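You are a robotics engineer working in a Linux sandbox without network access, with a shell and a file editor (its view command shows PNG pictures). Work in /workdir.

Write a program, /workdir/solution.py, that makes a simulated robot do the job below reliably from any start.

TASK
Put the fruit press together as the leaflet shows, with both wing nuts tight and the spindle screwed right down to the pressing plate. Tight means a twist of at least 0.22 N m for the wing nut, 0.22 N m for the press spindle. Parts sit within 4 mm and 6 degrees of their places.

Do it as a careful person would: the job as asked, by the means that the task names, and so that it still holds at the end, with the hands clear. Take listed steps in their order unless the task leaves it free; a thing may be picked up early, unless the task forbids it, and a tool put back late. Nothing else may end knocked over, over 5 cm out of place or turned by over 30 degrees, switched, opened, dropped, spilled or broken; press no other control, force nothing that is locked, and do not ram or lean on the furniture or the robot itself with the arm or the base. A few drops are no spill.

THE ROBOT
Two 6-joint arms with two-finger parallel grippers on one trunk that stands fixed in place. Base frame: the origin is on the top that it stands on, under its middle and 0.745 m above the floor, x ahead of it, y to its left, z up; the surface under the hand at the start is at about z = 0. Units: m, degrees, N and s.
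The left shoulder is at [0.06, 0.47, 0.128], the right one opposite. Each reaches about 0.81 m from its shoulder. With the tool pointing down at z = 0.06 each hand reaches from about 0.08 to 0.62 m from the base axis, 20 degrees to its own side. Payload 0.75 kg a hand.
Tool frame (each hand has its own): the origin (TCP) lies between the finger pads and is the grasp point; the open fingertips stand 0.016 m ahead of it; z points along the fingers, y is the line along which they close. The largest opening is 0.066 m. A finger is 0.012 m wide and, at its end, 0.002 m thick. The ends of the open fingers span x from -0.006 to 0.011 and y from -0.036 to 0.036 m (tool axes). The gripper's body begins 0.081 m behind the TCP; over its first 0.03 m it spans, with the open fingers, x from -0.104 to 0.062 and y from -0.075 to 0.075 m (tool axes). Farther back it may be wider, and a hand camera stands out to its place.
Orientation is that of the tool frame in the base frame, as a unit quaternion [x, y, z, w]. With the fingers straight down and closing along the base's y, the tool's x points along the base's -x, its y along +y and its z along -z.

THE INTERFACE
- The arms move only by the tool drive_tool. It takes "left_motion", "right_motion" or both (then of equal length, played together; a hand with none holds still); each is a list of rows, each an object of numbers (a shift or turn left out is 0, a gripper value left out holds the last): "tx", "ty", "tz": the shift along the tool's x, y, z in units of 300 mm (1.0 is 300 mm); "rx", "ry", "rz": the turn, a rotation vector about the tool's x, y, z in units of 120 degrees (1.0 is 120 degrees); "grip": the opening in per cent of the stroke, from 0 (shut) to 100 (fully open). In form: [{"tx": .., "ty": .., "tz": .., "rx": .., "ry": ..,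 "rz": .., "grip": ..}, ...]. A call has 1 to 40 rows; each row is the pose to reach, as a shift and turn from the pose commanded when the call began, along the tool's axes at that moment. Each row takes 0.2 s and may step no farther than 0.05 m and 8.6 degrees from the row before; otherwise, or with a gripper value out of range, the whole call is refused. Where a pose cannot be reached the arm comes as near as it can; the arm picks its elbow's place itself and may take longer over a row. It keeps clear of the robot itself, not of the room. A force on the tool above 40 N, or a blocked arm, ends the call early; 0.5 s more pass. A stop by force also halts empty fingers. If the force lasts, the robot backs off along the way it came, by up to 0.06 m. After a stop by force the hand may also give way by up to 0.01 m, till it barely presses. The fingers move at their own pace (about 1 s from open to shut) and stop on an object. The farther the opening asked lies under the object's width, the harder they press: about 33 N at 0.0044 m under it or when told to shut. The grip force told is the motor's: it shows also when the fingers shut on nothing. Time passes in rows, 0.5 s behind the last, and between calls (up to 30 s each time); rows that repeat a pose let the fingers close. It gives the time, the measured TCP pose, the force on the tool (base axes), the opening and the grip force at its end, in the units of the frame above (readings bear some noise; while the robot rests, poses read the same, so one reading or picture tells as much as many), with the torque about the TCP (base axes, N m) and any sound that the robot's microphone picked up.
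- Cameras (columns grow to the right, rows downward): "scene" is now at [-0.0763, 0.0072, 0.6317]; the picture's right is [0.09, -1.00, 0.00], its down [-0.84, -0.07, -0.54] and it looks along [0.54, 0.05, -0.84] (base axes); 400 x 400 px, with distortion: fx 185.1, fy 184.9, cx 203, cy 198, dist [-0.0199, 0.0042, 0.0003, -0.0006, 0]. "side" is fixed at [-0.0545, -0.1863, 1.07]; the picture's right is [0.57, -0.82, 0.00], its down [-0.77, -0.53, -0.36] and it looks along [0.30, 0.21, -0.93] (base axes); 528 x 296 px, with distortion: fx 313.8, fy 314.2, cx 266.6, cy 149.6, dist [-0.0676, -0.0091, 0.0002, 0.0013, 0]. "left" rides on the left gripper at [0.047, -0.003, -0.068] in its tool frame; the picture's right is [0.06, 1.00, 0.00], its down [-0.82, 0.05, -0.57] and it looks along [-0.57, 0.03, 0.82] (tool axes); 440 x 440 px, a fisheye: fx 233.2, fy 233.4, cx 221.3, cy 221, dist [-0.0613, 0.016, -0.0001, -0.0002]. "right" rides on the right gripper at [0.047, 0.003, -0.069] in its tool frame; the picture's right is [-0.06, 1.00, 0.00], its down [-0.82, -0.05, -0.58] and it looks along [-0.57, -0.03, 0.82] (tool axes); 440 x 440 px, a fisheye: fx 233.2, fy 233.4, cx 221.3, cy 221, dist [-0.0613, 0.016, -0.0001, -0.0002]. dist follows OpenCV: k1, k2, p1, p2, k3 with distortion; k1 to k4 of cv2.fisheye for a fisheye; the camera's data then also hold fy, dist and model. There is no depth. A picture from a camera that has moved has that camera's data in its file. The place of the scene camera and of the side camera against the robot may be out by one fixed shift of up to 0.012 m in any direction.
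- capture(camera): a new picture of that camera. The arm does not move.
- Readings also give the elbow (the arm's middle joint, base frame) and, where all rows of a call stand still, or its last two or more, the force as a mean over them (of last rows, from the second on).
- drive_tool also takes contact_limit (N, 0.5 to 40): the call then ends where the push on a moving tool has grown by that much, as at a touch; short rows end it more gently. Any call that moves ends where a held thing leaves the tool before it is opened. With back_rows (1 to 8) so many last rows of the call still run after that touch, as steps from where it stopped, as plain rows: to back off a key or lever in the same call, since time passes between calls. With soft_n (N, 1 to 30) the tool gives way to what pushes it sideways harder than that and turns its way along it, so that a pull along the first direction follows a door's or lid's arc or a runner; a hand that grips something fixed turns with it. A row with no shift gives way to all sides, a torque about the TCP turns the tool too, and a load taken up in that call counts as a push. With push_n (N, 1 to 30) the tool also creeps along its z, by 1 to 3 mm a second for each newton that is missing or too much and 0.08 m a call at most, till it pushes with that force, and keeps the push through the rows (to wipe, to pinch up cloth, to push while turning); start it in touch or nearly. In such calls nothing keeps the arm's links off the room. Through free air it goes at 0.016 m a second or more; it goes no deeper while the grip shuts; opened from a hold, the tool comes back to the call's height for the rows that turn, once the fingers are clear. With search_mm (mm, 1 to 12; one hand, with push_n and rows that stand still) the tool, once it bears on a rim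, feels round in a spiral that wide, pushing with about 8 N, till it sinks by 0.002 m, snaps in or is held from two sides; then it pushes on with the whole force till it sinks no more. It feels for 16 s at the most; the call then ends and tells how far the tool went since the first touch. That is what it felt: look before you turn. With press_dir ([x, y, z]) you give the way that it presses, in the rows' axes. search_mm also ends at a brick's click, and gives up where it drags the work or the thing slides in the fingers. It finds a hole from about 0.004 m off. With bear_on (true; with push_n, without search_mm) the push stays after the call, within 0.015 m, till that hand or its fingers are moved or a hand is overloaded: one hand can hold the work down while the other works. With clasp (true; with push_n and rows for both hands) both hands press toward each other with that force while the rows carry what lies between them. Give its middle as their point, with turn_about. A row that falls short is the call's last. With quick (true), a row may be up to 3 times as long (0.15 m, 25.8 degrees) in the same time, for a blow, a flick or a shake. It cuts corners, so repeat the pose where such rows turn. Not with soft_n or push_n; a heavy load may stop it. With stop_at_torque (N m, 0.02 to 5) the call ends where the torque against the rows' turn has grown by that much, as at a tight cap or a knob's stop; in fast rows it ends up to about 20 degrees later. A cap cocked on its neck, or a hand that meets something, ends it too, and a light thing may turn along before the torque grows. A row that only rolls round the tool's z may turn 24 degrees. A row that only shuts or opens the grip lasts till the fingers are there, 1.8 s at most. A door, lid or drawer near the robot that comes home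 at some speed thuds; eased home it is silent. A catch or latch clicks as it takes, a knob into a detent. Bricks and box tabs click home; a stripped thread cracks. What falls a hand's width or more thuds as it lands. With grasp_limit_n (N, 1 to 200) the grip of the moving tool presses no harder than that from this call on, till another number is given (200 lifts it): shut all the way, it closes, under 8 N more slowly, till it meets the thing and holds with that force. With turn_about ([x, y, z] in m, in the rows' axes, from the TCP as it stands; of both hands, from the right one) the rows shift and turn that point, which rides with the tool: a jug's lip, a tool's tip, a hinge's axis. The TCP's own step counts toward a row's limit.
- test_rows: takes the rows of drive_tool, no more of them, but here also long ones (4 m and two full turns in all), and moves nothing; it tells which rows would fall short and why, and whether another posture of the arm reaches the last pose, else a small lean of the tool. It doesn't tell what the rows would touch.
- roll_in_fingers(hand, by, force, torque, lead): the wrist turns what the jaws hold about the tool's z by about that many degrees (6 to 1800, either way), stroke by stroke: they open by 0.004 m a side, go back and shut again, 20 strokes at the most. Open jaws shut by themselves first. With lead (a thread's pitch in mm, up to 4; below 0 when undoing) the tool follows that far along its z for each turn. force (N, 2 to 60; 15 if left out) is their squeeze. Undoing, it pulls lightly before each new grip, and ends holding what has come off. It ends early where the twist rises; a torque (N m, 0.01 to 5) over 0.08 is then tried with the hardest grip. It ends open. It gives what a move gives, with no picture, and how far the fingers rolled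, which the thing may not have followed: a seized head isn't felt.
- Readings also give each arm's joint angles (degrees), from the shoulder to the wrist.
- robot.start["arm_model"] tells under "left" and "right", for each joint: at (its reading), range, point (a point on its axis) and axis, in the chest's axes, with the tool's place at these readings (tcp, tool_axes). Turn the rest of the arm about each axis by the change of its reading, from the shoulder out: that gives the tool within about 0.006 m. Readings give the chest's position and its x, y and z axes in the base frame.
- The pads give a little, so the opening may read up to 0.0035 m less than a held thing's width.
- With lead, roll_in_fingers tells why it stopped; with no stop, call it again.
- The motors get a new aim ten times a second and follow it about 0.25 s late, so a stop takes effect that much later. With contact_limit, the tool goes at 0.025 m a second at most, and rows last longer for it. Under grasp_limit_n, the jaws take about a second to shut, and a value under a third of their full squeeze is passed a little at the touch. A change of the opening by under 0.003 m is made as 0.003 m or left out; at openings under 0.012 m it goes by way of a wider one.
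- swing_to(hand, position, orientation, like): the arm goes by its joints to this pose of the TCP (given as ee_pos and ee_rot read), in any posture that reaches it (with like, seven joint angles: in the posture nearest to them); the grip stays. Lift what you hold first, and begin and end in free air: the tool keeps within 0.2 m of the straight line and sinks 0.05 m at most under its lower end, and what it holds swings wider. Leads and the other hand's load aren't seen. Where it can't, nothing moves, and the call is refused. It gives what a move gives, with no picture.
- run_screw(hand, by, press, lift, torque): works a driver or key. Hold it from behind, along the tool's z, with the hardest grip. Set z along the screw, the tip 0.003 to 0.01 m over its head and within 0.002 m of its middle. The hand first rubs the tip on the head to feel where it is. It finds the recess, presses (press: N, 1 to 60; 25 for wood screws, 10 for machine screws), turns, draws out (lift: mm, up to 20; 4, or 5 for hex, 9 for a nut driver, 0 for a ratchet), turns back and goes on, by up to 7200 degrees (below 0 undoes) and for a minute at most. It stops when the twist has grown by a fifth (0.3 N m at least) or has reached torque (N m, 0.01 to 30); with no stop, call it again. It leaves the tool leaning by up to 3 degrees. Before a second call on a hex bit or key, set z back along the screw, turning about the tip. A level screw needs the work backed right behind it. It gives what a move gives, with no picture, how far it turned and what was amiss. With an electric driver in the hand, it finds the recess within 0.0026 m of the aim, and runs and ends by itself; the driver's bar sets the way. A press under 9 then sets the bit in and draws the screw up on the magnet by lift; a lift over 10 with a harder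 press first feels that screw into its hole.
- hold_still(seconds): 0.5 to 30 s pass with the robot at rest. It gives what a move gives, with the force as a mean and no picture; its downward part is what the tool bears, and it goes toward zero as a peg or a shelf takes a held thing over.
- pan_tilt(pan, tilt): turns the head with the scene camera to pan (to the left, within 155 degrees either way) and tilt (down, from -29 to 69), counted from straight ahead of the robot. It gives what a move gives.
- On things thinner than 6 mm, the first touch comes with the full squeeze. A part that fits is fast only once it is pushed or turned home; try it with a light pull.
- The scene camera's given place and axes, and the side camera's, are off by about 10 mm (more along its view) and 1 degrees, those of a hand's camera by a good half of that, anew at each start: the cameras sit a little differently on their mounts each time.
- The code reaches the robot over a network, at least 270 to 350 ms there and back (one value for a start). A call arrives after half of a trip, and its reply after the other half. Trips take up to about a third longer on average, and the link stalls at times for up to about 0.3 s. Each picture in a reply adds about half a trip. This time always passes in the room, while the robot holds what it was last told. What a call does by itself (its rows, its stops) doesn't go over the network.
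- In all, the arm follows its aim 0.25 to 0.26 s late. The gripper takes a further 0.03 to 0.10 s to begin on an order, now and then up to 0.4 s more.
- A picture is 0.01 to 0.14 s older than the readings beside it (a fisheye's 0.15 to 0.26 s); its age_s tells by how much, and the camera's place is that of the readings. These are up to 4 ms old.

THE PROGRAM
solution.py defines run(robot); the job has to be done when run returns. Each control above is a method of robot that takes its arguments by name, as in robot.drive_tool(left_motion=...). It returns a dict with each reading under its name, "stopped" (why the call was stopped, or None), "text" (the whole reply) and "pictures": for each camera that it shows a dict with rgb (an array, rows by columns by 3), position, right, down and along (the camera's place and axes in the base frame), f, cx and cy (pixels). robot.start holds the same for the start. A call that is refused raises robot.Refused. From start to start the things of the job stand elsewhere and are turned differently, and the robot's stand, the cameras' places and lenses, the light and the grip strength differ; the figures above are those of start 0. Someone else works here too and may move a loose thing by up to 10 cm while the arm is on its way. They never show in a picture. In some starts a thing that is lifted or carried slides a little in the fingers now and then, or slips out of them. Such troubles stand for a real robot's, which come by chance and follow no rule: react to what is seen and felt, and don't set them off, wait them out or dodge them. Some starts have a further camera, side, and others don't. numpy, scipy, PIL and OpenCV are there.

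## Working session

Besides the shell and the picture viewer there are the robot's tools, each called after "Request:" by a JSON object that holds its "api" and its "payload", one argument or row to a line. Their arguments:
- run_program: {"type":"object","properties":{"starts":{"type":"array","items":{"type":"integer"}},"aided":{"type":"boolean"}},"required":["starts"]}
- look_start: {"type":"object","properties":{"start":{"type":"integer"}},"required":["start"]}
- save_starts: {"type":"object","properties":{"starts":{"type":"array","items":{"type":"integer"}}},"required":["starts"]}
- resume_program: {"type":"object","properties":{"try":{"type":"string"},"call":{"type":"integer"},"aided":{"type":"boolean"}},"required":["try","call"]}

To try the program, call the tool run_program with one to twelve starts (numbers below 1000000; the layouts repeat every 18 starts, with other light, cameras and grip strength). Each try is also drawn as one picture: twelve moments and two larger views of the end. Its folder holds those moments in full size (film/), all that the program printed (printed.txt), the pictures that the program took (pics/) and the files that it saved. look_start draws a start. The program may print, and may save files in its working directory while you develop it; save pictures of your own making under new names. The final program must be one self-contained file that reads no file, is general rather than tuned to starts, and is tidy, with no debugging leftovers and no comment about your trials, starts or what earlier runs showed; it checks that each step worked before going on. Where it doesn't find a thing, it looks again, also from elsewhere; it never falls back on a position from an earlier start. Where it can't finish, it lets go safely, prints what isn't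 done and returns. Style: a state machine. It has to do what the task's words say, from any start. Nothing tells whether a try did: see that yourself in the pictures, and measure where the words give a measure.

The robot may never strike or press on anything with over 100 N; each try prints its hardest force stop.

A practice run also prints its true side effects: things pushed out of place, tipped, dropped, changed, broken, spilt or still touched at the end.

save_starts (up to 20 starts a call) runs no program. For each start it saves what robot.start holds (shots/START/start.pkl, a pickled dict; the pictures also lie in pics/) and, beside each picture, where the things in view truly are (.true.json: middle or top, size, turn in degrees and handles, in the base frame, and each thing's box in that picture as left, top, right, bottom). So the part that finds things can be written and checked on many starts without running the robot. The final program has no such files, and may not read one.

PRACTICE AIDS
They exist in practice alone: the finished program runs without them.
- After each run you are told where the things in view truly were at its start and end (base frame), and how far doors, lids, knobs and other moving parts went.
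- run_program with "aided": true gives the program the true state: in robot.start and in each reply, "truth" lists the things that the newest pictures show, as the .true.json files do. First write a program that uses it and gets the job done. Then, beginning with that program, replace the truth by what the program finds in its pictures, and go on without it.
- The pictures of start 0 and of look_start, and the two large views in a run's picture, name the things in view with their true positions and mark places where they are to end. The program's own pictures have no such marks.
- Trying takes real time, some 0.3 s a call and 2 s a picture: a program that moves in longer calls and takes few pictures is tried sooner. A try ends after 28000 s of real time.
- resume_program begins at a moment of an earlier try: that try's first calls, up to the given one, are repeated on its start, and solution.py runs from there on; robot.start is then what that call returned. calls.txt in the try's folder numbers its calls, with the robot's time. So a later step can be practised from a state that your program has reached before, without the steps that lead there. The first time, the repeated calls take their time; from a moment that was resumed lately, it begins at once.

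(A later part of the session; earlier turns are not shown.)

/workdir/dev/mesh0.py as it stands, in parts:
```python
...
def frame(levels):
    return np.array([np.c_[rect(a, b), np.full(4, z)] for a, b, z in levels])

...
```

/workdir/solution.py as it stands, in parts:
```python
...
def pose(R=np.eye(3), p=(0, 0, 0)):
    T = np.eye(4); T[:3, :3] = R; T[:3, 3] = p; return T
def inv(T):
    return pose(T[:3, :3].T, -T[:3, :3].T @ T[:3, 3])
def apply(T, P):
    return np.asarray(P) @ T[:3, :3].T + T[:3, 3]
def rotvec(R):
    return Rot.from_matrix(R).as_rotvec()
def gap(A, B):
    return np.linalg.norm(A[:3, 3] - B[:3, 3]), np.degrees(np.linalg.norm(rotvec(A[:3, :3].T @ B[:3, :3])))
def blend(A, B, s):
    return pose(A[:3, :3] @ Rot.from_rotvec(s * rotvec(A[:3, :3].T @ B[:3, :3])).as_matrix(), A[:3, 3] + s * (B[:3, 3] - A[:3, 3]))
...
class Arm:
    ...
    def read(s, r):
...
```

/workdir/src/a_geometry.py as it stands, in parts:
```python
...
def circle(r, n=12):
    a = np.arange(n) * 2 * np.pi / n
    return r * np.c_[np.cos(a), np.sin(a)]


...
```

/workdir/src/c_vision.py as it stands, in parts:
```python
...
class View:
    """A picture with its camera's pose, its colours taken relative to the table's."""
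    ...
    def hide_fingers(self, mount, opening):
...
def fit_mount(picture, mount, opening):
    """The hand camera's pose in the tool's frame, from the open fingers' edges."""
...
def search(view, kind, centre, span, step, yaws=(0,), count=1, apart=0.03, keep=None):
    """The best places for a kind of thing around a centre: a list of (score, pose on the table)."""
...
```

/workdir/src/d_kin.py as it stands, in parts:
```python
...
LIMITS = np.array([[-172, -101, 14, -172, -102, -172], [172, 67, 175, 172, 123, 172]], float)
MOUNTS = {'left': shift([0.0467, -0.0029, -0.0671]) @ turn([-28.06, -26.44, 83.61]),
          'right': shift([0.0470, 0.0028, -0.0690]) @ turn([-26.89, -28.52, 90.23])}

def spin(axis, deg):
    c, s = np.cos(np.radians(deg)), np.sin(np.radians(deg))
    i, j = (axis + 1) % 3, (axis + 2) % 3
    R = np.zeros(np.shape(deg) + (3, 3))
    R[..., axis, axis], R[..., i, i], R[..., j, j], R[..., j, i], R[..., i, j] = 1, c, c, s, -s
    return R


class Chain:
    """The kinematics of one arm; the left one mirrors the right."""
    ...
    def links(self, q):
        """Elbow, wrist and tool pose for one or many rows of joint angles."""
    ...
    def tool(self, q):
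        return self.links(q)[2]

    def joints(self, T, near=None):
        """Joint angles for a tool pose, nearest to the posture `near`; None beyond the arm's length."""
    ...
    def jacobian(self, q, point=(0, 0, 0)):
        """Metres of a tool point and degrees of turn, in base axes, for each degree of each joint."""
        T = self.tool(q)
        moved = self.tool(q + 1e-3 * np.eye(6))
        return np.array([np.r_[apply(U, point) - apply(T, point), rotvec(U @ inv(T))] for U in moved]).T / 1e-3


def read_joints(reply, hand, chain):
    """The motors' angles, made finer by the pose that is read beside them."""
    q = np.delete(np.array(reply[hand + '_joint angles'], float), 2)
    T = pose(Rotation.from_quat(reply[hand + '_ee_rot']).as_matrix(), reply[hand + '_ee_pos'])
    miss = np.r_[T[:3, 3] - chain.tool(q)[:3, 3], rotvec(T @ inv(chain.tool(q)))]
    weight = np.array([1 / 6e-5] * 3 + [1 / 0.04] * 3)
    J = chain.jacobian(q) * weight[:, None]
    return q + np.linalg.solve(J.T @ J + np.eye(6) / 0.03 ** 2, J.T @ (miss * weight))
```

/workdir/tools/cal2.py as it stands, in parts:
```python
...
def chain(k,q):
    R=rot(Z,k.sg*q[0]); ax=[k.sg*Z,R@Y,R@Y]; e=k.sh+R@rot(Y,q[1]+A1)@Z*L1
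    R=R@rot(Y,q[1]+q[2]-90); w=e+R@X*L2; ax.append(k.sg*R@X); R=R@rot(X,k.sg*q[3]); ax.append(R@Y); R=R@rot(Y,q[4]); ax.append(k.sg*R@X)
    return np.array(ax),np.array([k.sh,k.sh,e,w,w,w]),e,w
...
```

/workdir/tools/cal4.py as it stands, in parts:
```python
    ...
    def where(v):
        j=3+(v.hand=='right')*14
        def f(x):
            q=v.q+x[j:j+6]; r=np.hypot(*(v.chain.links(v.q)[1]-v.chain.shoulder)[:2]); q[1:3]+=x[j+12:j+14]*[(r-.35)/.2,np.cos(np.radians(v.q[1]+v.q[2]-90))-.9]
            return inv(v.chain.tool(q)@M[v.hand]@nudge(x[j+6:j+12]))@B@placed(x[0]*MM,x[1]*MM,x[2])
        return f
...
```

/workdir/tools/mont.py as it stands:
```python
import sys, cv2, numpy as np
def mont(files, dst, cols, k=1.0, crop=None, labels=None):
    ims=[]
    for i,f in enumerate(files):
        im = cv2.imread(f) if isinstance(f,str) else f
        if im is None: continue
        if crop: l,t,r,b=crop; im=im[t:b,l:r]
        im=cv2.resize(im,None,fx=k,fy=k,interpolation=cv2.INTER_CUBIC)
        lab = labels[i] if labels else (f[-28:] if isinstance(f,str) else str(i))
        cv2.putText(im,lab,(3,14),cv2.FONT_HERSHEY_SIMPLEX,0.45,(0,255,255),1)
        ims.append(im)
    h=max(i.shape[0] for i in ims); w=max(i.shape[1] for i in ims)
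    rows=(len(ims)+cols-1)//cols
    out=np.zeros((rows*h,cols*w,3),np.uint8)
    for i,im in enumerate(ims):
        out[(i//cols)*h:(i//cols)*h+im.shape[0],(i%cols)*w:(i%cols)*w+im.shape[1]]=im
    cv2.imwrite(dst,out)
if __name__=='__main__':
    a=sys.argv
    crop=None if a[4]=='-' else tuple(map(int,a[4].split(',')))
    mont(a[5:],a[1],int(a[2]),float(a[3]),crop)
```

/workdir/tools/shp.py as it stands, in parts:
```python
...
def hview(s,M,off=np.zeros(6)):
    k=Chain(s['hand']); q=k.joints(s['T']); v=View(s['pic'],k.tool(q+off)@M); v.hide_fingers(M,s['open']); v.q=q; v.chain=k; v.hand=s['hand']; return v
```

View /workdir/v/a.png

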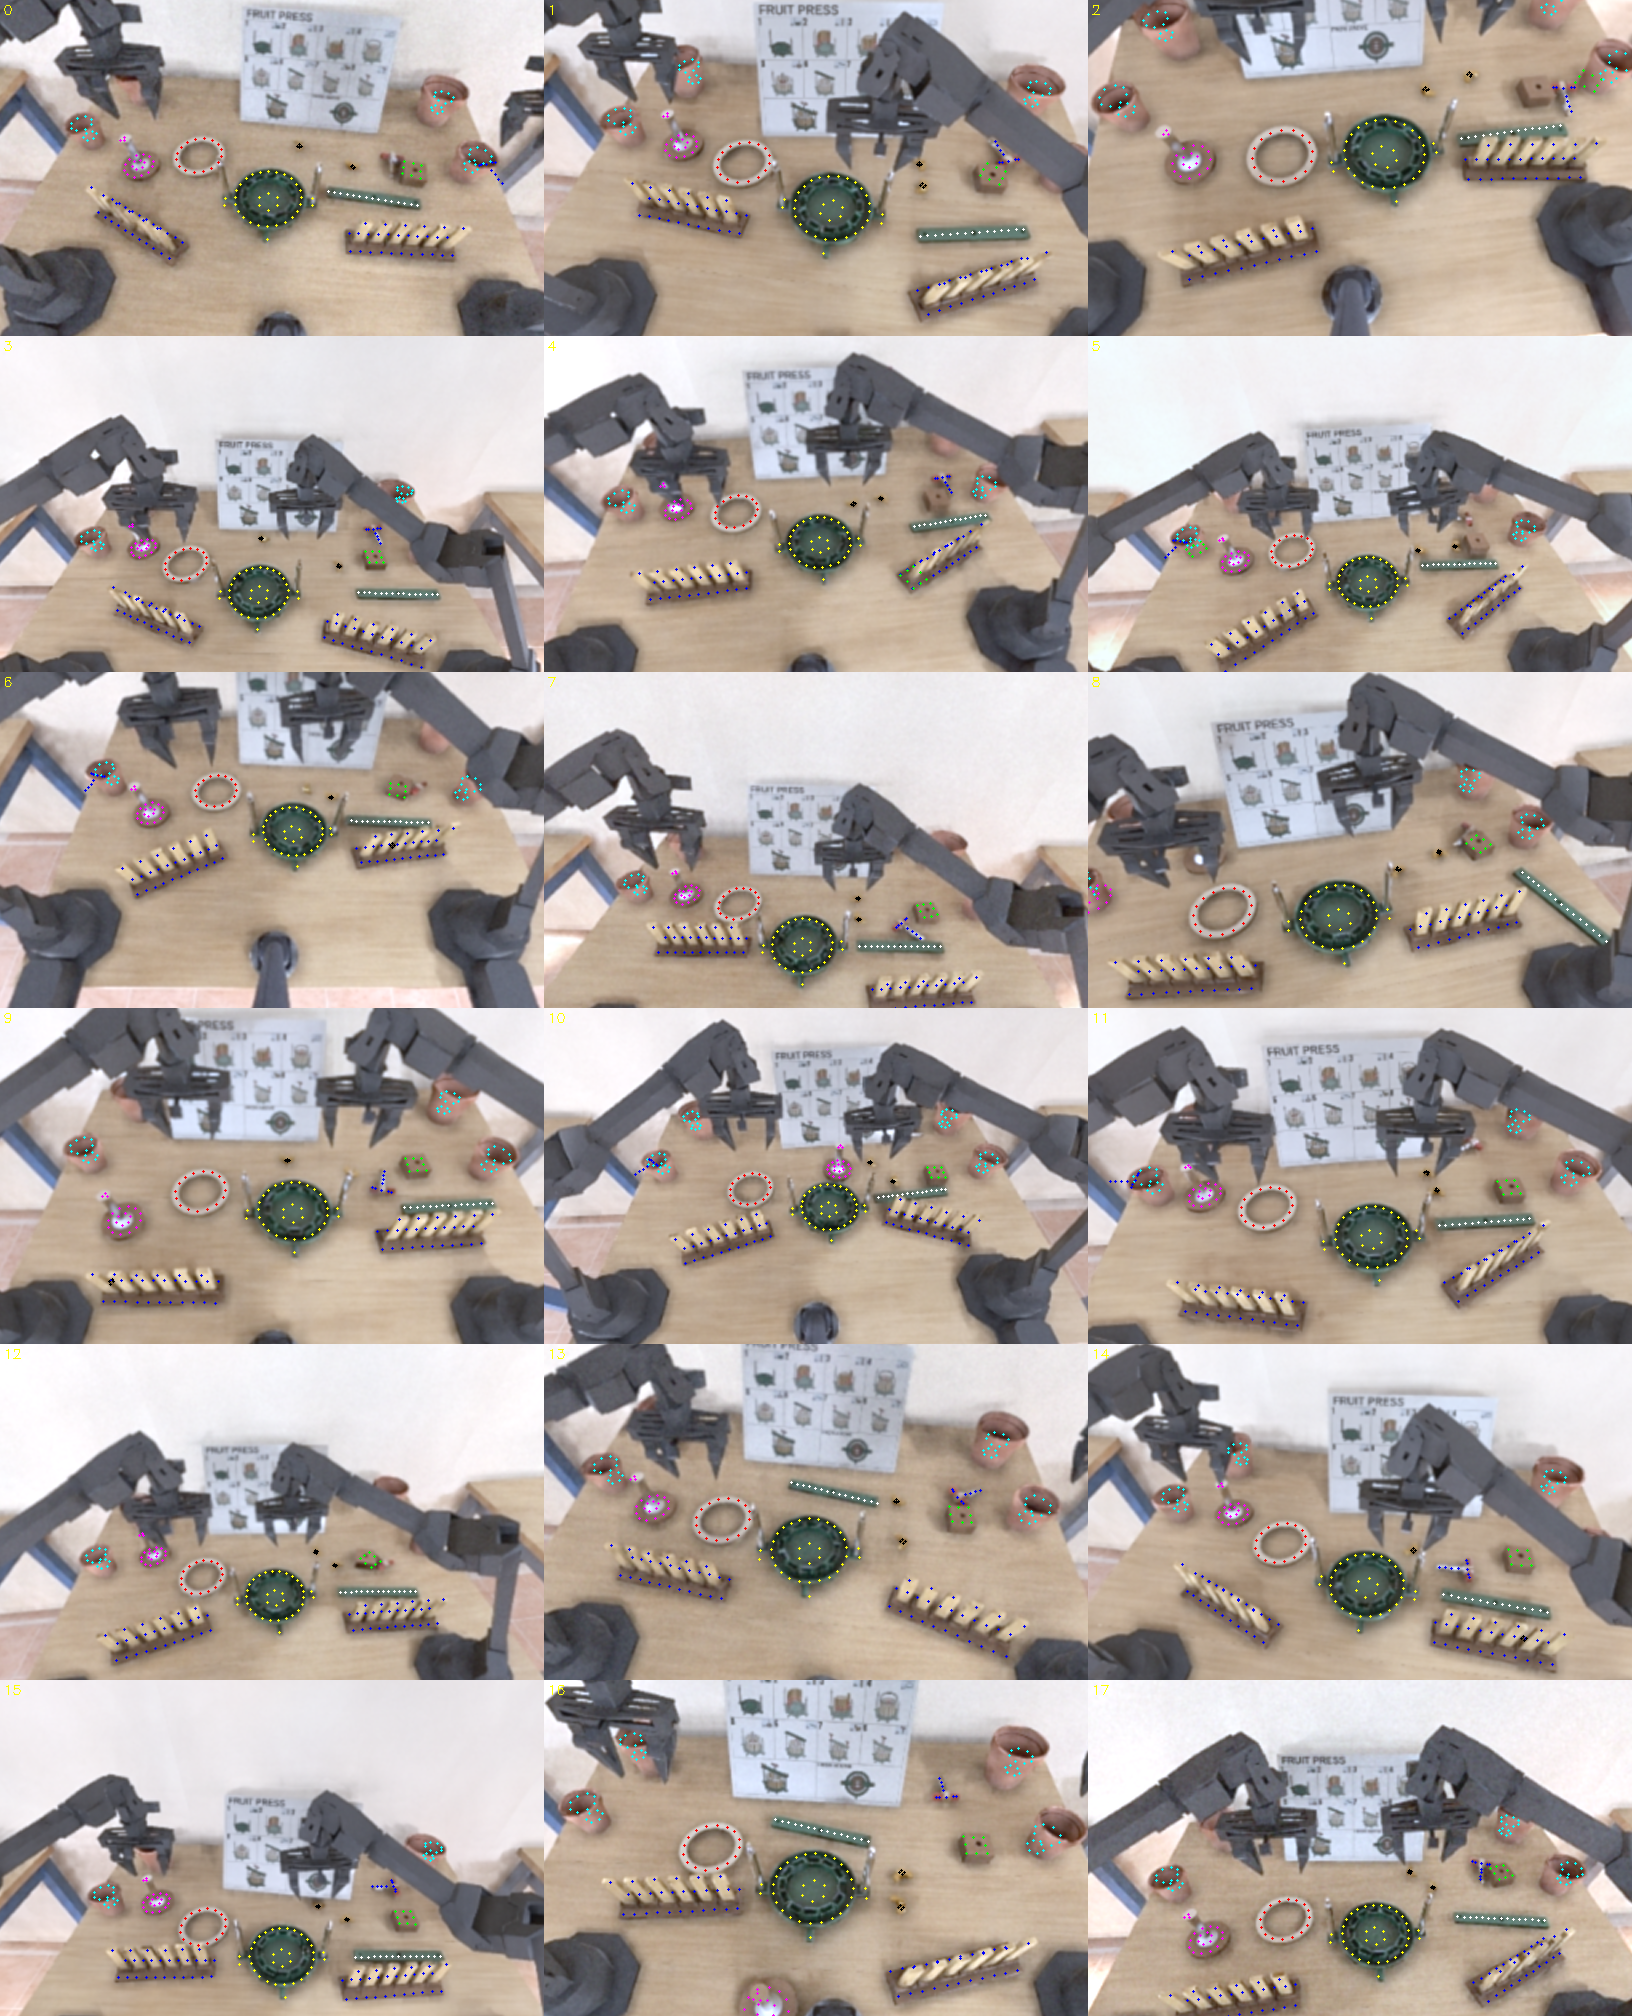

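```bash
cd /workdir/src && cat > e_arm.py <<'E'


PLAY = np.array([0.34, 0.5, 0.37, 0.1, 0.08, 0.27])       # half the dead band that friction gives each joint
STIFFNESS = np.array([0.75, 4.6, 4.0, 0.18, 0.65, 0.18])  # N m for each degree that a joint is held back
OPEN = 0.066


class Arm:
    """One arm in true joint angles: the motors' readings plus calibrated offsets."""

    def __init__(self, robot, hand):
        self.robot, self.hand, self.chain = robot, hand, Chain(hand)
        self.offset, self.mount = np.zeros(6), MOUNTS[hand]
        self.bias, self.way = np.zeros(6), np.zeros(6)
        self.held = self.grasp = None
        self.note(robot.start)
        self.note(robot.swing_to(hand=hand, position=list(self.reply[hand + '_ee_pos']), orientation=list(self.reply[hand + '_ee_rot']),
                                 like=list(self.reply[hand + '_joint angles'])))
        self.command = read_pose(robot.start, hand)
        self.ordered = self.chain.joints(self.command, self.read)

    def note(self, reply):
        self.reply, self.read = reply, read_joints(reply, self.hand, self.chain)
        self.opening = reply[self.hand + '_opening']

    @property
    def q(self):
        return self.read + self.offset

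    @property
    def T(self):
        return self.chain.tool(self.q)

    def solve(self, T):
        """Joint angles for a tool pose, or None where the arm has no easy posture for it."""
        q = self.chain.joints(T)
        easy = q is not None and np.all(q > LIMITS[0]) and np.all(q < LIMITS[1]) and q[4] > 12
        return q if easy else None

    def send(self, angles, grip=None, **options):
        """Order rows of motor angles. Returns why the robot stopped, or None."""
        poses = self.chain.tool(angles)
        while len(poses):
            count = 1
            while count < min(40, len(poses)) and gap(self.command, poses[count])[1] < 172:
                count += 1
            rows = []
            for T in poses[:count]:
                step = inv(self.command) @ T
                rows.append(dict(zip(('tx', 'ty', 'tz', 'rx', 'ry', 'rz'), map(float, np.r_[step[:3, 3] / 0.3, rotvec(step) / 120]))))
                if grip is not None:
                    rows[-1]['grip'] = float(np.clip(100 * grip / OPEN, 0, 100))
            self.note(self.robot.drive_tool(**{self.hand + '_motion': rows}, **options))
            if self.reply['stopped']:
                log('STOP', self.reply['text'][:400])  # dev
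                self.command, self.ordered, self.way = read_pose(self.reply, self.hand), self.read, np.zeros(6)
                return self.reply['stopped']
            self.command, poses = poses[count - 1], poses[count:]
        self.ordered = angles[-1]
        return None

    def spaced(self, angles):
        """The rows with more put between wherever one would step too far."""
        rows, last = [], self.ordered
        for q in angles:
            distance, turned = gap(self.chain.tool(last), self.chain.tool(q))
            count = int(max(distance / 0.046, turned / 8.2)) + 1
            rows += [last + (q - last) * (k + 1) / count for k in range(count)]
            last = q
        return np.array(rows)

    def follow(self, path, grip=None, free=True, **options):
        """Go through rows of true joint angles, leading each joint by its dead band."""
        before, last, way, rows = self.read, self.q, np.zeros(6), []
        for q in path:
            moved = abs(q - last) > 0.012
            way, last = np.where(moved, np.sign(q - last), way), np.where(moved, q, last)
            rows.append(q - self.offset + self.bias + way * PLAY)
        stopped = self.send(self.spaced(rows), grip, **options)
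        if free and not stopped:
            lead = self.ordered - self.read
            slid = (way != 0) & (abs(self.read - before) > 0.04)
            self.bias = np.where(slid, lead - way * PLAY, np.clip(self.bias, lead - PLAY, lead + PLAY))
            REC.append((self.hand, before, np.array(rows), self.read, way, self.reply[self.hand + '_wrist_force'], self.reply[self.hand + '_ft_torque'], self.held))  # dev
        return stopped

    def through(self, goals, step=0.035, **options):
        """Move in joint space through the goals, easing out at the last."""
        points = np.array([self.q] + list(goals))
        dense = np.concatenate([np.linspace(a, b, 12, endpoint=False) for a, b in zip(points, points[1:])] + [points[-1:]])
        poses = self.chain.tool(dense)
        effort = [max(d / step, a / 7.4) for d, a in map(gap, poses, poses[1:])]
        clock = np.r_[0, np.cumsum(np.maximum(effort, abs(np.diff(dense, axis=0)).max(1) / 12) + 1e-9)]
        marks = np.r_[np.arange(clock[-1] - 0.6, 0, -1)[::-1], max(clock[-1] - 0.15, 0.85 * clock[-1]), clock[-1]]
        return self.follow(np.array([np.interp(marks, clock, joint) for joint in dense.T]).T, **options)

    def straight(self, T, start=None, spacing=0.01):
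        start = self.T if start is None else start
        distance, turned = gap(start, T)
        count = int(max(distance / spacing, turned / 4)) + 1
        path = [self.chain.joints(blend(start, T, (k + 1) / count)) for k in range(count)]
        if any(q is None for q in path):
            raise Setback('out of reach')
        return path

    def line(self, T, step=0.015, **options):
        return self.through(self.straight(T), step, **options)

    def miss(self, T, point=(0, 0, 0)):
        return apply(T, point) - apply(self.T, point)

    def settle(self, T, point=(0, 0, 0), within=0.4 * MM, tries=4):
        """Work the tool to a nearby pose until a point of it is there."""
        for _ in range(tries):
            log('   settle', self.miss(T, point) / MM, self.chain.joints(T) - self.q)  # dev
            if norm(self.miss(T, point) * [1, 1, 0.4]) < within and gap(self.T, T)[1] < 0.5:
                break
            self.line(T, 0.01)

    def grip(self, opening, **options):
        self.send(np.array([self.ordered]), opening, **options)

    def push(self):
        """The force and torque that the tool exerts, from how far the joints are held back beyond their friction."""
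        lead = self.ordered - self.read - self.bias
        torque = STIFFNESS * (lead - np.clip(lead, -PLAY, PLAY))
        return np.linalg.solve((self.chain.jacobian(self.q) * [[57.3]] * 1).T * [1, 1, 1, 1 / 57.3, 1 / 57.3, 1 / 57.3], torque)

    def look(self):
        picture = self.robot.capture(camera=self.hand)['pictures'][self.hand]
        view = View(picture, self.T @ self.mount)
        view.hide_fingers(self.mount, self.opening)
        view.dev = keep_shot(self, picture)  # dev
        return view
E
python3 - <<'E'
s=open('d_kin.py').read()
s=s.replace('''def read_joints(reply''','''def read_pose(reply, hand):
    return pose(Rotation.from_quat(reply[hand + '_ee_rot']).as_matrix(), reply[hand + '_ee_pos'])


def read_joints(reply''').replace("    T = pose(Rotation.from_quat(reply[hand + '_ee_rot']).as_matrix(), reply[hand + '_ee_pos'])\n    miss","    T = read_pose(reply, hand)\n    miss")
s=s.replace('''

def spin(''','''

class Setback(Exception):
    """A step did not work out and has to be tried anew."""


def spin(''')
open('d_kin.py','w').write(s)
E
cat > f_world.py <<'E'


# --------------------------------------------------------------------- world

# Room that things take: (middle, half sizes, corner radius round z), in millimetres.
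BULK = {
    'base': [((0, 0, 21), (0, 0, 22), 90), ((-100, 0, 14), (10, 7, 14), 0), ((0, 0, 12), (14, 119, 12), 0)] +
            [((0, y, top / 2), (0, 0, top / 2), r) for y in (POST, -POST) for top, r in ((POST_TOP, 7.5), (STUD_TOP, 4))],
    'rack': [((0, 0, 6), (125, 30, 6), 0), ((0, 0, 14), (118, 11, 14), 0)],
    'stave': [((0, 0, 47.5), (12, 5.5, 47.5), 0)],
    'hoop': [((x, y, 7), (0, 0, 7), 9) for x, y in circle(63, 28)],
    'plate': [((0, 0, 7), (0, 0, 7), 51), ((0, 0, 56), (0, 0, 56.5), 14)],
    'beam': [((0, 0, 6), (119, 15, 6), 0)],
    'nut': [((0, 0, 6), (0, 0, 6), 9), ((0, 0, 13), (21, 2, 10), 0)],
    'spindle': [((0, 0, 33), (0, 0, 33), 6), ((0, 0, 76), (32, 7.5, 7.5), 0), ((0, 0, 76), (0, 0, 10), 11)],
    'block': [((0, 0, 17), (30, 30, 18), 0)],
    'pot': [((0, 0, 55), (0, 0, 55), 58)],
    'leaflet': [((30, 0, 140), (30, 230, 140), 0)],
    'mast': [((0, 0, 300), (0, 0, 300), 25), ((0, 0, 20), (0, 0, 20), 50)],
}


def gripper_balls(opening):
    """Centres and radii of balls that cover the gripper, in the tool's frame."""
    finger_balls = [(x, y + opening / MM / 2, z, r) for x, y, z, r in (
        (1, 1.5, 14.5, 2), (7.5, 1.5, 14.5, 2), (0, 3, 6, 3.5), (8, 3.5, 6, 3.5), (-2, 5, -4, 5), (8, 6, -4, 5), (-4, 7, -16, 7), (8, 10, -16, 7),
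        (-8, 9, -30, 8), (10, 15, -30, 8), (-13, 12, -46, 11), (10, 20, -44, 11), (-12, 20, -66, 16), (8, 24, -64, 16))]
    body = [(-3, y, -102, 23) for y in (-54, -27, 0, 27, 54)] + [(-82, 0, -106, 27), (-50, 0, -120, 25), (48, 0, -76, 14), (44, 0, -100, 18),
                                                                   (0, 0, -135, 38), (0, 0, -170, 38), (0, 0, -200, 42)]
    return np.array(finger_balls + [(x, -y, z, r) for x, y, z, r in finger_balls] + body) * MM


class Thing:
    def __init__(self, kind, T):
        self.kind, self.T, self.shape = kind, T, SHAPES.get(kind)
        self.fitted = False

    def distance(self, P):
        """How far each point is from the thing."""
        local, best = apply(inv(self.T), P) / MM, np.inf
        for middle, half, radius in BULK[self.kind]:
            d = abs(local - middle) - half
            side = np.hypot(np.maximum(d[..., 0], 0), np.maximum(d[..., 1], 0)) + np.minimum(d[..., :2].max(-1), 0) - radius
            best = np.minimum(best, np.hypot(np.maximum(side, 0), np.maximum(d[..., 2], 0)) + np.minimum(np.maximum(side, d[..., 2]), 0))
        return best * MM

    def skin(self):
        """Points on the thing's edges, in its own frame."""
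        lines = self.shape.lines
        P = np.concatenate([lines['A'] + t * (lines['B'] - lines['A']) for t in np.linspace(0, 1, 13)])
        return P[np.unique(np.round(P / 0.012), axis=0, return_index=True)[1]]


class World:
    """The things on the table, and ways round them."""

    def __init__(self):
        self.things = [Thing('mast', np.eye(4))]

    def add(self, kind, T):
        self.things.append(Thing(kind, T))
        return self.things[-1]

    def all(self, kind):
        return [thing for thing in self.things if thing.kind == kind]

    def clearance(self, arm, path, opening=None, skip=(), load=None, floor=0.0):
        """The least distance from the arm (and what it carries) to anything, for each row of joint angles."""
        elbow, wrist, T = arm.chain.links(np.array(path))
        balls = gripper_balls(arm.opening if opening is None else opening)
        if load is not None:
            balls = np.r_[balls, np.c_[load, np.zeros(len(load))]]
        P = np.einsum('nij,kj->nki', T[:, :3, :3], balls[:, :3]) + T[:, None, :3, 3]
        share = np.linspace(0.1, 0.9, 9)[:, None]
        P = np.concatenate([P, wrist[:, None] + share * (elbow - wrist)[:, None]], 1)
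        radius = np.r_[balls[:, 3], [0.038] * len(share)]
        least = P[..., 2] - floor
        low, high = P.min((0, 1)) - 0.3, P.max((0, 1)) + 0.3
        for thing in self.things:
            if thing not in skip and thing is not arm.held and np.all((thing.T[:2, 3] > low[:2]) & (thing.T[:2, 3] < high[:2])):
                least = np.minimum(least, thing.distance(P))
        return (least - radius).min(1)

    def route(self, arm, goal, opening=None, margin=0.025):
        """Joint-space waypoints to the goal that keep clear of things."""
        start, rng = arm.q, np.random.default_rng(0)
        load = None if arm.held is None else apply(inv(arm.grasp), arm.held.skin())
        options = [[]]
        for lift in (5, 10, 16, 24, 34):
            raised = lambda share: start + share * (goal - start) - [0, lift, 0, 0, 0, 0]
            options += [[raised(0.5)], [raised(0.1)], [raised(0.9)], [raised(0.25), raised(0.75)], [raised(0), raised(1)]]
        for _ in range(60):
            options.append([start + share * (goal - start) + rng.normal([0, -18, 0, 0, 0, 0], [4, 10, 10, 5, 8, 10]) for share in (0, 1)])
        best = None
        for vias in options:
            points = np.array([start] + [np.clip(via, np.maximum(LIMITS[0], [-180] * 4 + [10, -180]), LIMITS[1]) for via in vias] + [goal])
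            path = np.concatenate([np.linspace(a, b, int(abs((b - a) * [1, 1, 1, 0.5, 0.5, 0.3]).max() / 2) + 2) for a, b in zip(points, points[1:])])
            room = self.clearance(arm, path, opening, load=load)
            way = np.r_[0, np.cumsum(norm(np.diff(arm.chain.tool(path)[:, :3, 3], axis=0), axis=1))]
            wanted = np.minimum(margin, np.minimum(room[0] + 0.25 * way, room[-1] + 0.25 * (way[-1] - way)) - 2 * MM)
            short = (wanted - room).max()
            if best is None or short < best[0]:
                best = short, points[1:], room.min()
            if short <= 0:
                break
        log('   route', len(best[1]), 'short %.1f room %.1f' % (best[0] / MM, best[2] / MM))  # dev
        if best[0] > 0.6 * margin:
            raise Setback('no clear way')
        return best[1]
E
cat > ../dev/devhead.py <<'E'
import os, sys, time, pickle
LOG = open('log.txt', 'a') if os.path.exists('printed.txt') else sys.stdout
REC, SHOTS = [], []
def log(*a):
    with np.printoptions(precision=2, suppress=True, linewidth=220):
        print(*[round(v, 3) if isinstance(v, float) else v for v in a], file=LOG, flush=True)
def keep_shot(arm, picture):
    SHOTS.append(dict(pic=picture, hand=arm.hand, T=arm.T, q=arm.q, mount=arm.mount, open=arm.opening, clock=arm.reply['clock'], fits=[]))
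    return len(SHOTS) - 1
def keep_fit(view, kind, T0, T, score, **kw):
    if hasattr(view, 'dev'): SHOTS[view.dev]['fits'].append(dict(kind=kind, T0=T0, T=T, score=score, **kw))
def dev_dump():
    pickle.dump(SHOTS, open('shots.pkl', 'wb')); pickle.dump(REC, open('rec.pkl', 'wb'))
E
cat > ../tools/build.py <<'E'
import sys,glob,re
src=''.join(open(f).read() for f in sorted(glob.glob('/workdir/src/[a-z]_*.py')))
if sys.argv[1:]==['final']:
    src=''.join(l for l in src.splitlines(True) if not l.rstrip().endswith('# dev'))
else:
    src+='\n'+open('/workdir/dev/devhead.py').read()+''.join('\n'+open('/workdir/dev/'+f+'.py').read() for f in sys.argv[1:])
    src+='''
_run = run
def run(robot):
    try: _run(robot)
    except Exception:
        import traceback; log(traceback.format_exc()); print(traceback.format_exc()[-600:])
    finally: dev_dump()
'''
compile(src,'solution.py','exec'); open('/workdir/solution.py','w').write(src); print(len(src.splitlines()),'lines')
E
echo "exec(open('/workdir/dev/devhead.py').read())" >> ../tools/env.py
cat > ../tools/cal5.py <<'E'
from shp import *
mb=SHAPES['base']; rng=np.random.default_rng(0)
for st in range(4):
    S=load(6,st); M={s['hand']:fit_mount(s['pic'],MOUNTS[s['hand']],s['open'])[0] for s in S if s['tag']=='finger'}
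    B=search(View(load(6,st,'scene')[0]),'base',(.3,0),(.3,.3),.004,list(range(-30,31,5)))[0][1]; out=[]; t=time.time()
    for s in S:
        if s['tag']=='finger': continue
        v=hview(s,M[s['hand']]); sc0,T0=search(v,'base',B[:2,3],(.04,.04),.002,list(range(-30,31,3)))[0]
        T,sc=fit(v,mb,T0,[10,10,10,2.5,2.5,4],(8,5,3,2,2),pivot=T0@up(.04)); out.append((s['hand'],v.q,M[s['hand']],inv(v.T)@T,sc))
    print(st,np.sort([o[-1] for o in out])[:8],time.time()-t); pickle.dump(out,open(f'cal5_{st}.pkl','wb'))
E
cd ../tools; python3 cal5.py
```

```text
0 [0.47 0.47 0.48 0.48 0.49 0.49 0.51 0.53] 4.587293863296509
1 [0.27 0.48 0.51 0.52 0.53 0.54 0.54 0.55] 4.841259479522705
2 [0.38 0.41 0.44 0.47 0.53 0.54 0.55 0.55] 4.644200086593628
3 [0.42 0.43 0.47 0.47 0.53 0.54 0.56 0.56] 4.873357057571411
```

```bash
cd /workdir; ls -la . src dev tools runs; wc -l src/*.py
```

```text
.:
total 56
drwxr-xr-x 10 agent agent  4096 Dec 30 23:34 .
drwxr-xr-x 22 root  root   4096 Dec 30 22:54 ..
drwxr-xr-x  2 agent agent  4096 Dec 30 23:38 dev
drwxr-xr-x  2 agent agent  4096 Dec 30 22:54 pics
drwxr-xr-x 10 agent agent  4096 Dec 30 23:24 runs
drwxr-xr-x 20 agent agent  4096 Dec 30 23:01 shots
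-rw-r--r--  1 agent agent 10420 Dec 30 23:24 solution.py
drwxr-xr-x  2 agent agent  4096 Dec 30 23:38 src
drwxr-xr-x  3 agent agent  4096 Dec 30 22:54 start0
drwxr-xr-x  2 agent agent  4096 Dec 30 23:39 tools
drwxr-xr-x  2 agent agent  4096 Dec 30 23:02 v

dev:
total 40
drwxr-xr-x  2 agent agent 4096 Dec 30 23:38 .
drwxr-xr-x 10 agent agent 4096 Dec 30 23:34 ..
-rw-r--r--  1 agent agent  754 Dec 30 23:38 devhead.py
-rw-r--r--  1 agent agent 2265 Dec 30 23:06 e1.py
-rw-r--r--  1 agent agent 2649 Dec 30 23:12 e2.py
-rw-r--r--  1 agent agent 2290 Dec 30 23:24 e3.py
-rw-r--r--  1 agent agent 8130 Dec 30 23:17 lib0.py
-rw-r--r--  1 agent agent 7008 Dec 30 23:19 mesh0.py

runs:
total 40
drwxr-xr-x 10 agent agent 4096 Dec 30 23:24 .
drwxr-xr-x 10 agent agent 4096 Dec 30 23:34 ..
drwxr-xr-x  3 agent agent 4096 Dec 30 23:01 002_start1
drwxr-xr-x  4 agent agent 4096 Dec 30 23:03 003_start0
drwxr-xr-x  4 agent agent 4096 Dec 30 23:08 004_start0
drwxr-xr-x  4 agent agent 4096 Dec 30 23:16 005_start0
drwxr-xr-x  4 agent agent 4096 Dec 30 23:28 006_start0
drwxr-xr-x  4 agent agent 4096 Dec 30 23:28 006_start1
drwxr-xr-x  4 agent agent 4096 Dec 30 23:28 006_start2
drwxr-xr-x  4 agent agent 4096 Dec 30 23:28 006_start3

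src:
total 56
drwxr-xr-x  2 agent agent  4096 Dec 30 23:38 .
drwxr-xr-x 10 agent agent  4096 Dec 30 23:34 ..
-rw-r--r--  1 agent agent  5685 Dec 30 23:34 a_geometry.py
-rw-r--r--  1 agent agent  4341 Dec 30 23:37 b_parts.py
-rw-r--r--  1 agent agent 12115 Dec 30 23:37 c_vision.py
-rw-r--r--  1 agent agent  3725 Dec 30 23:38 d_kin.py
-rw-r--r--  1 agent agent  6627 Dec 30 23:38 e_arm.py
-rw-r--r--  1 agent agent  6028 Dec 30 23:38 f_world.py

tools:
total 420
drwxr-xr-x  2 agent agent  4096 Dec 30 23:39 .
drwxr-xr-x 10 agent agent  4096 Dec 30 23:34 ..
-rw-r--r--  1 agent agent  4175 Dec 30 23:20 bfit.pkl
-rw-r--r--  1 agent agent  3848 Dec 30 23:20 bfit.py
-rw-r--r--  1 agent agent   666 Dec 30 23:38 build.py
-rw-r--r--  1 agent agent 56644 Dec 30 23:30 cal0.pkl
-rw-r--r--  1 agent agent 56644 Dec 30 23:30 cal1.pkl
-rw-r--r--  1 agent agent  1985 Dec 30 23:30 cal1.py
-rw-r--r--  1 agent agent 56644 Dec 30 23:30 cal2.pkl
-rw-r--r--  1 agent agent  2499 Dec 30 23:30 cal2.py
-rw-r--r--  1 agent agent 56644 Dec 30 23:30 cal3.pkl
-rw-r--r--  1 agent agent  1916 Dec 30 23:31 cal3.py
-rw-r--r--  1 agent agent  1763 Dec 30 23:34 cal4.py
-rw-r--r--  1 agent agent  1432 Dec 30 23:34 cal4_0.pkl
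-rw-r--r--  1 agent agent  1432 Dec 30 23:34 cal4_1.pkl
-rw-r--r--  1 agent agent  1432 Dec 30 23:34 cal4_2.pkl
-rw-r--r--  1 agent agent  1432 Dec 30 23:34 cal4_3.pkl
-rw-r--r--  1 agent agent   723 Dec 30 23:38 cal5.py
-rw-r--r--  1 agent agent 16474 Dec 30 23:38 cal5_0.pkl
-rw-r--r--  1 agent agent 16474 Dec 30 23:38 cal5_1.pkl
-rw-r--r--  1 agent agent 16474 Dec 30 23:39 cal5_2.pkl
-rw-r--r--  1 agent agent 16474 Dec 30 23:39 cal5_3.pkl
-rw-r--r--  1 agent agent  1170 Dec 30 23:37 det1.py
-rw-r--r--  1 agent agent  1569 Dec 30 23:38 env.py
-rw-r--r--  1 agent agent  2340 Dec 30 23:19 fing.pkl
-rw-r--r--  1 agent agent  2652 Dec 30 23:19 fing.py
-rw-r--r--  1 agent agent  1914 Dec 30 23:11 geo.py
-rw-r--r--  1 agent agent   960 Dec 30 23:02 mont.py
-rw-r--r--  1 agent agent  3298 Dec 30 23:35 parts.py
-rw-r--r--  1 agent agent  1821 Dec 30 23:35 parts2.py
-rw-r--r--  1 agent agent  1306 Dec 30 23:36 parts3.py
-rw-r--r--  1 agent agent   572 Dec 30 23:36 parts4.py
-rw-r--r--  1 agent agent   578 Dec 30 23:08 sh.py
-rw-r--r--  1 agent agent  2587 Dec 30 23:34 shp.py
-rw-r--r--  1 agent agent  1612 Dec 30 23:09 truecam.py
-rw-r--r--  1 agent agent   257 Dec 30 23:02 up.py
  179 src/a_geometry.py
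   72 src/b_parts.py
  221 src/c_vision.py
   77 src/d_kin.py
  134 src/e_arm.py
  109 src/f_world.py
  792 total
```

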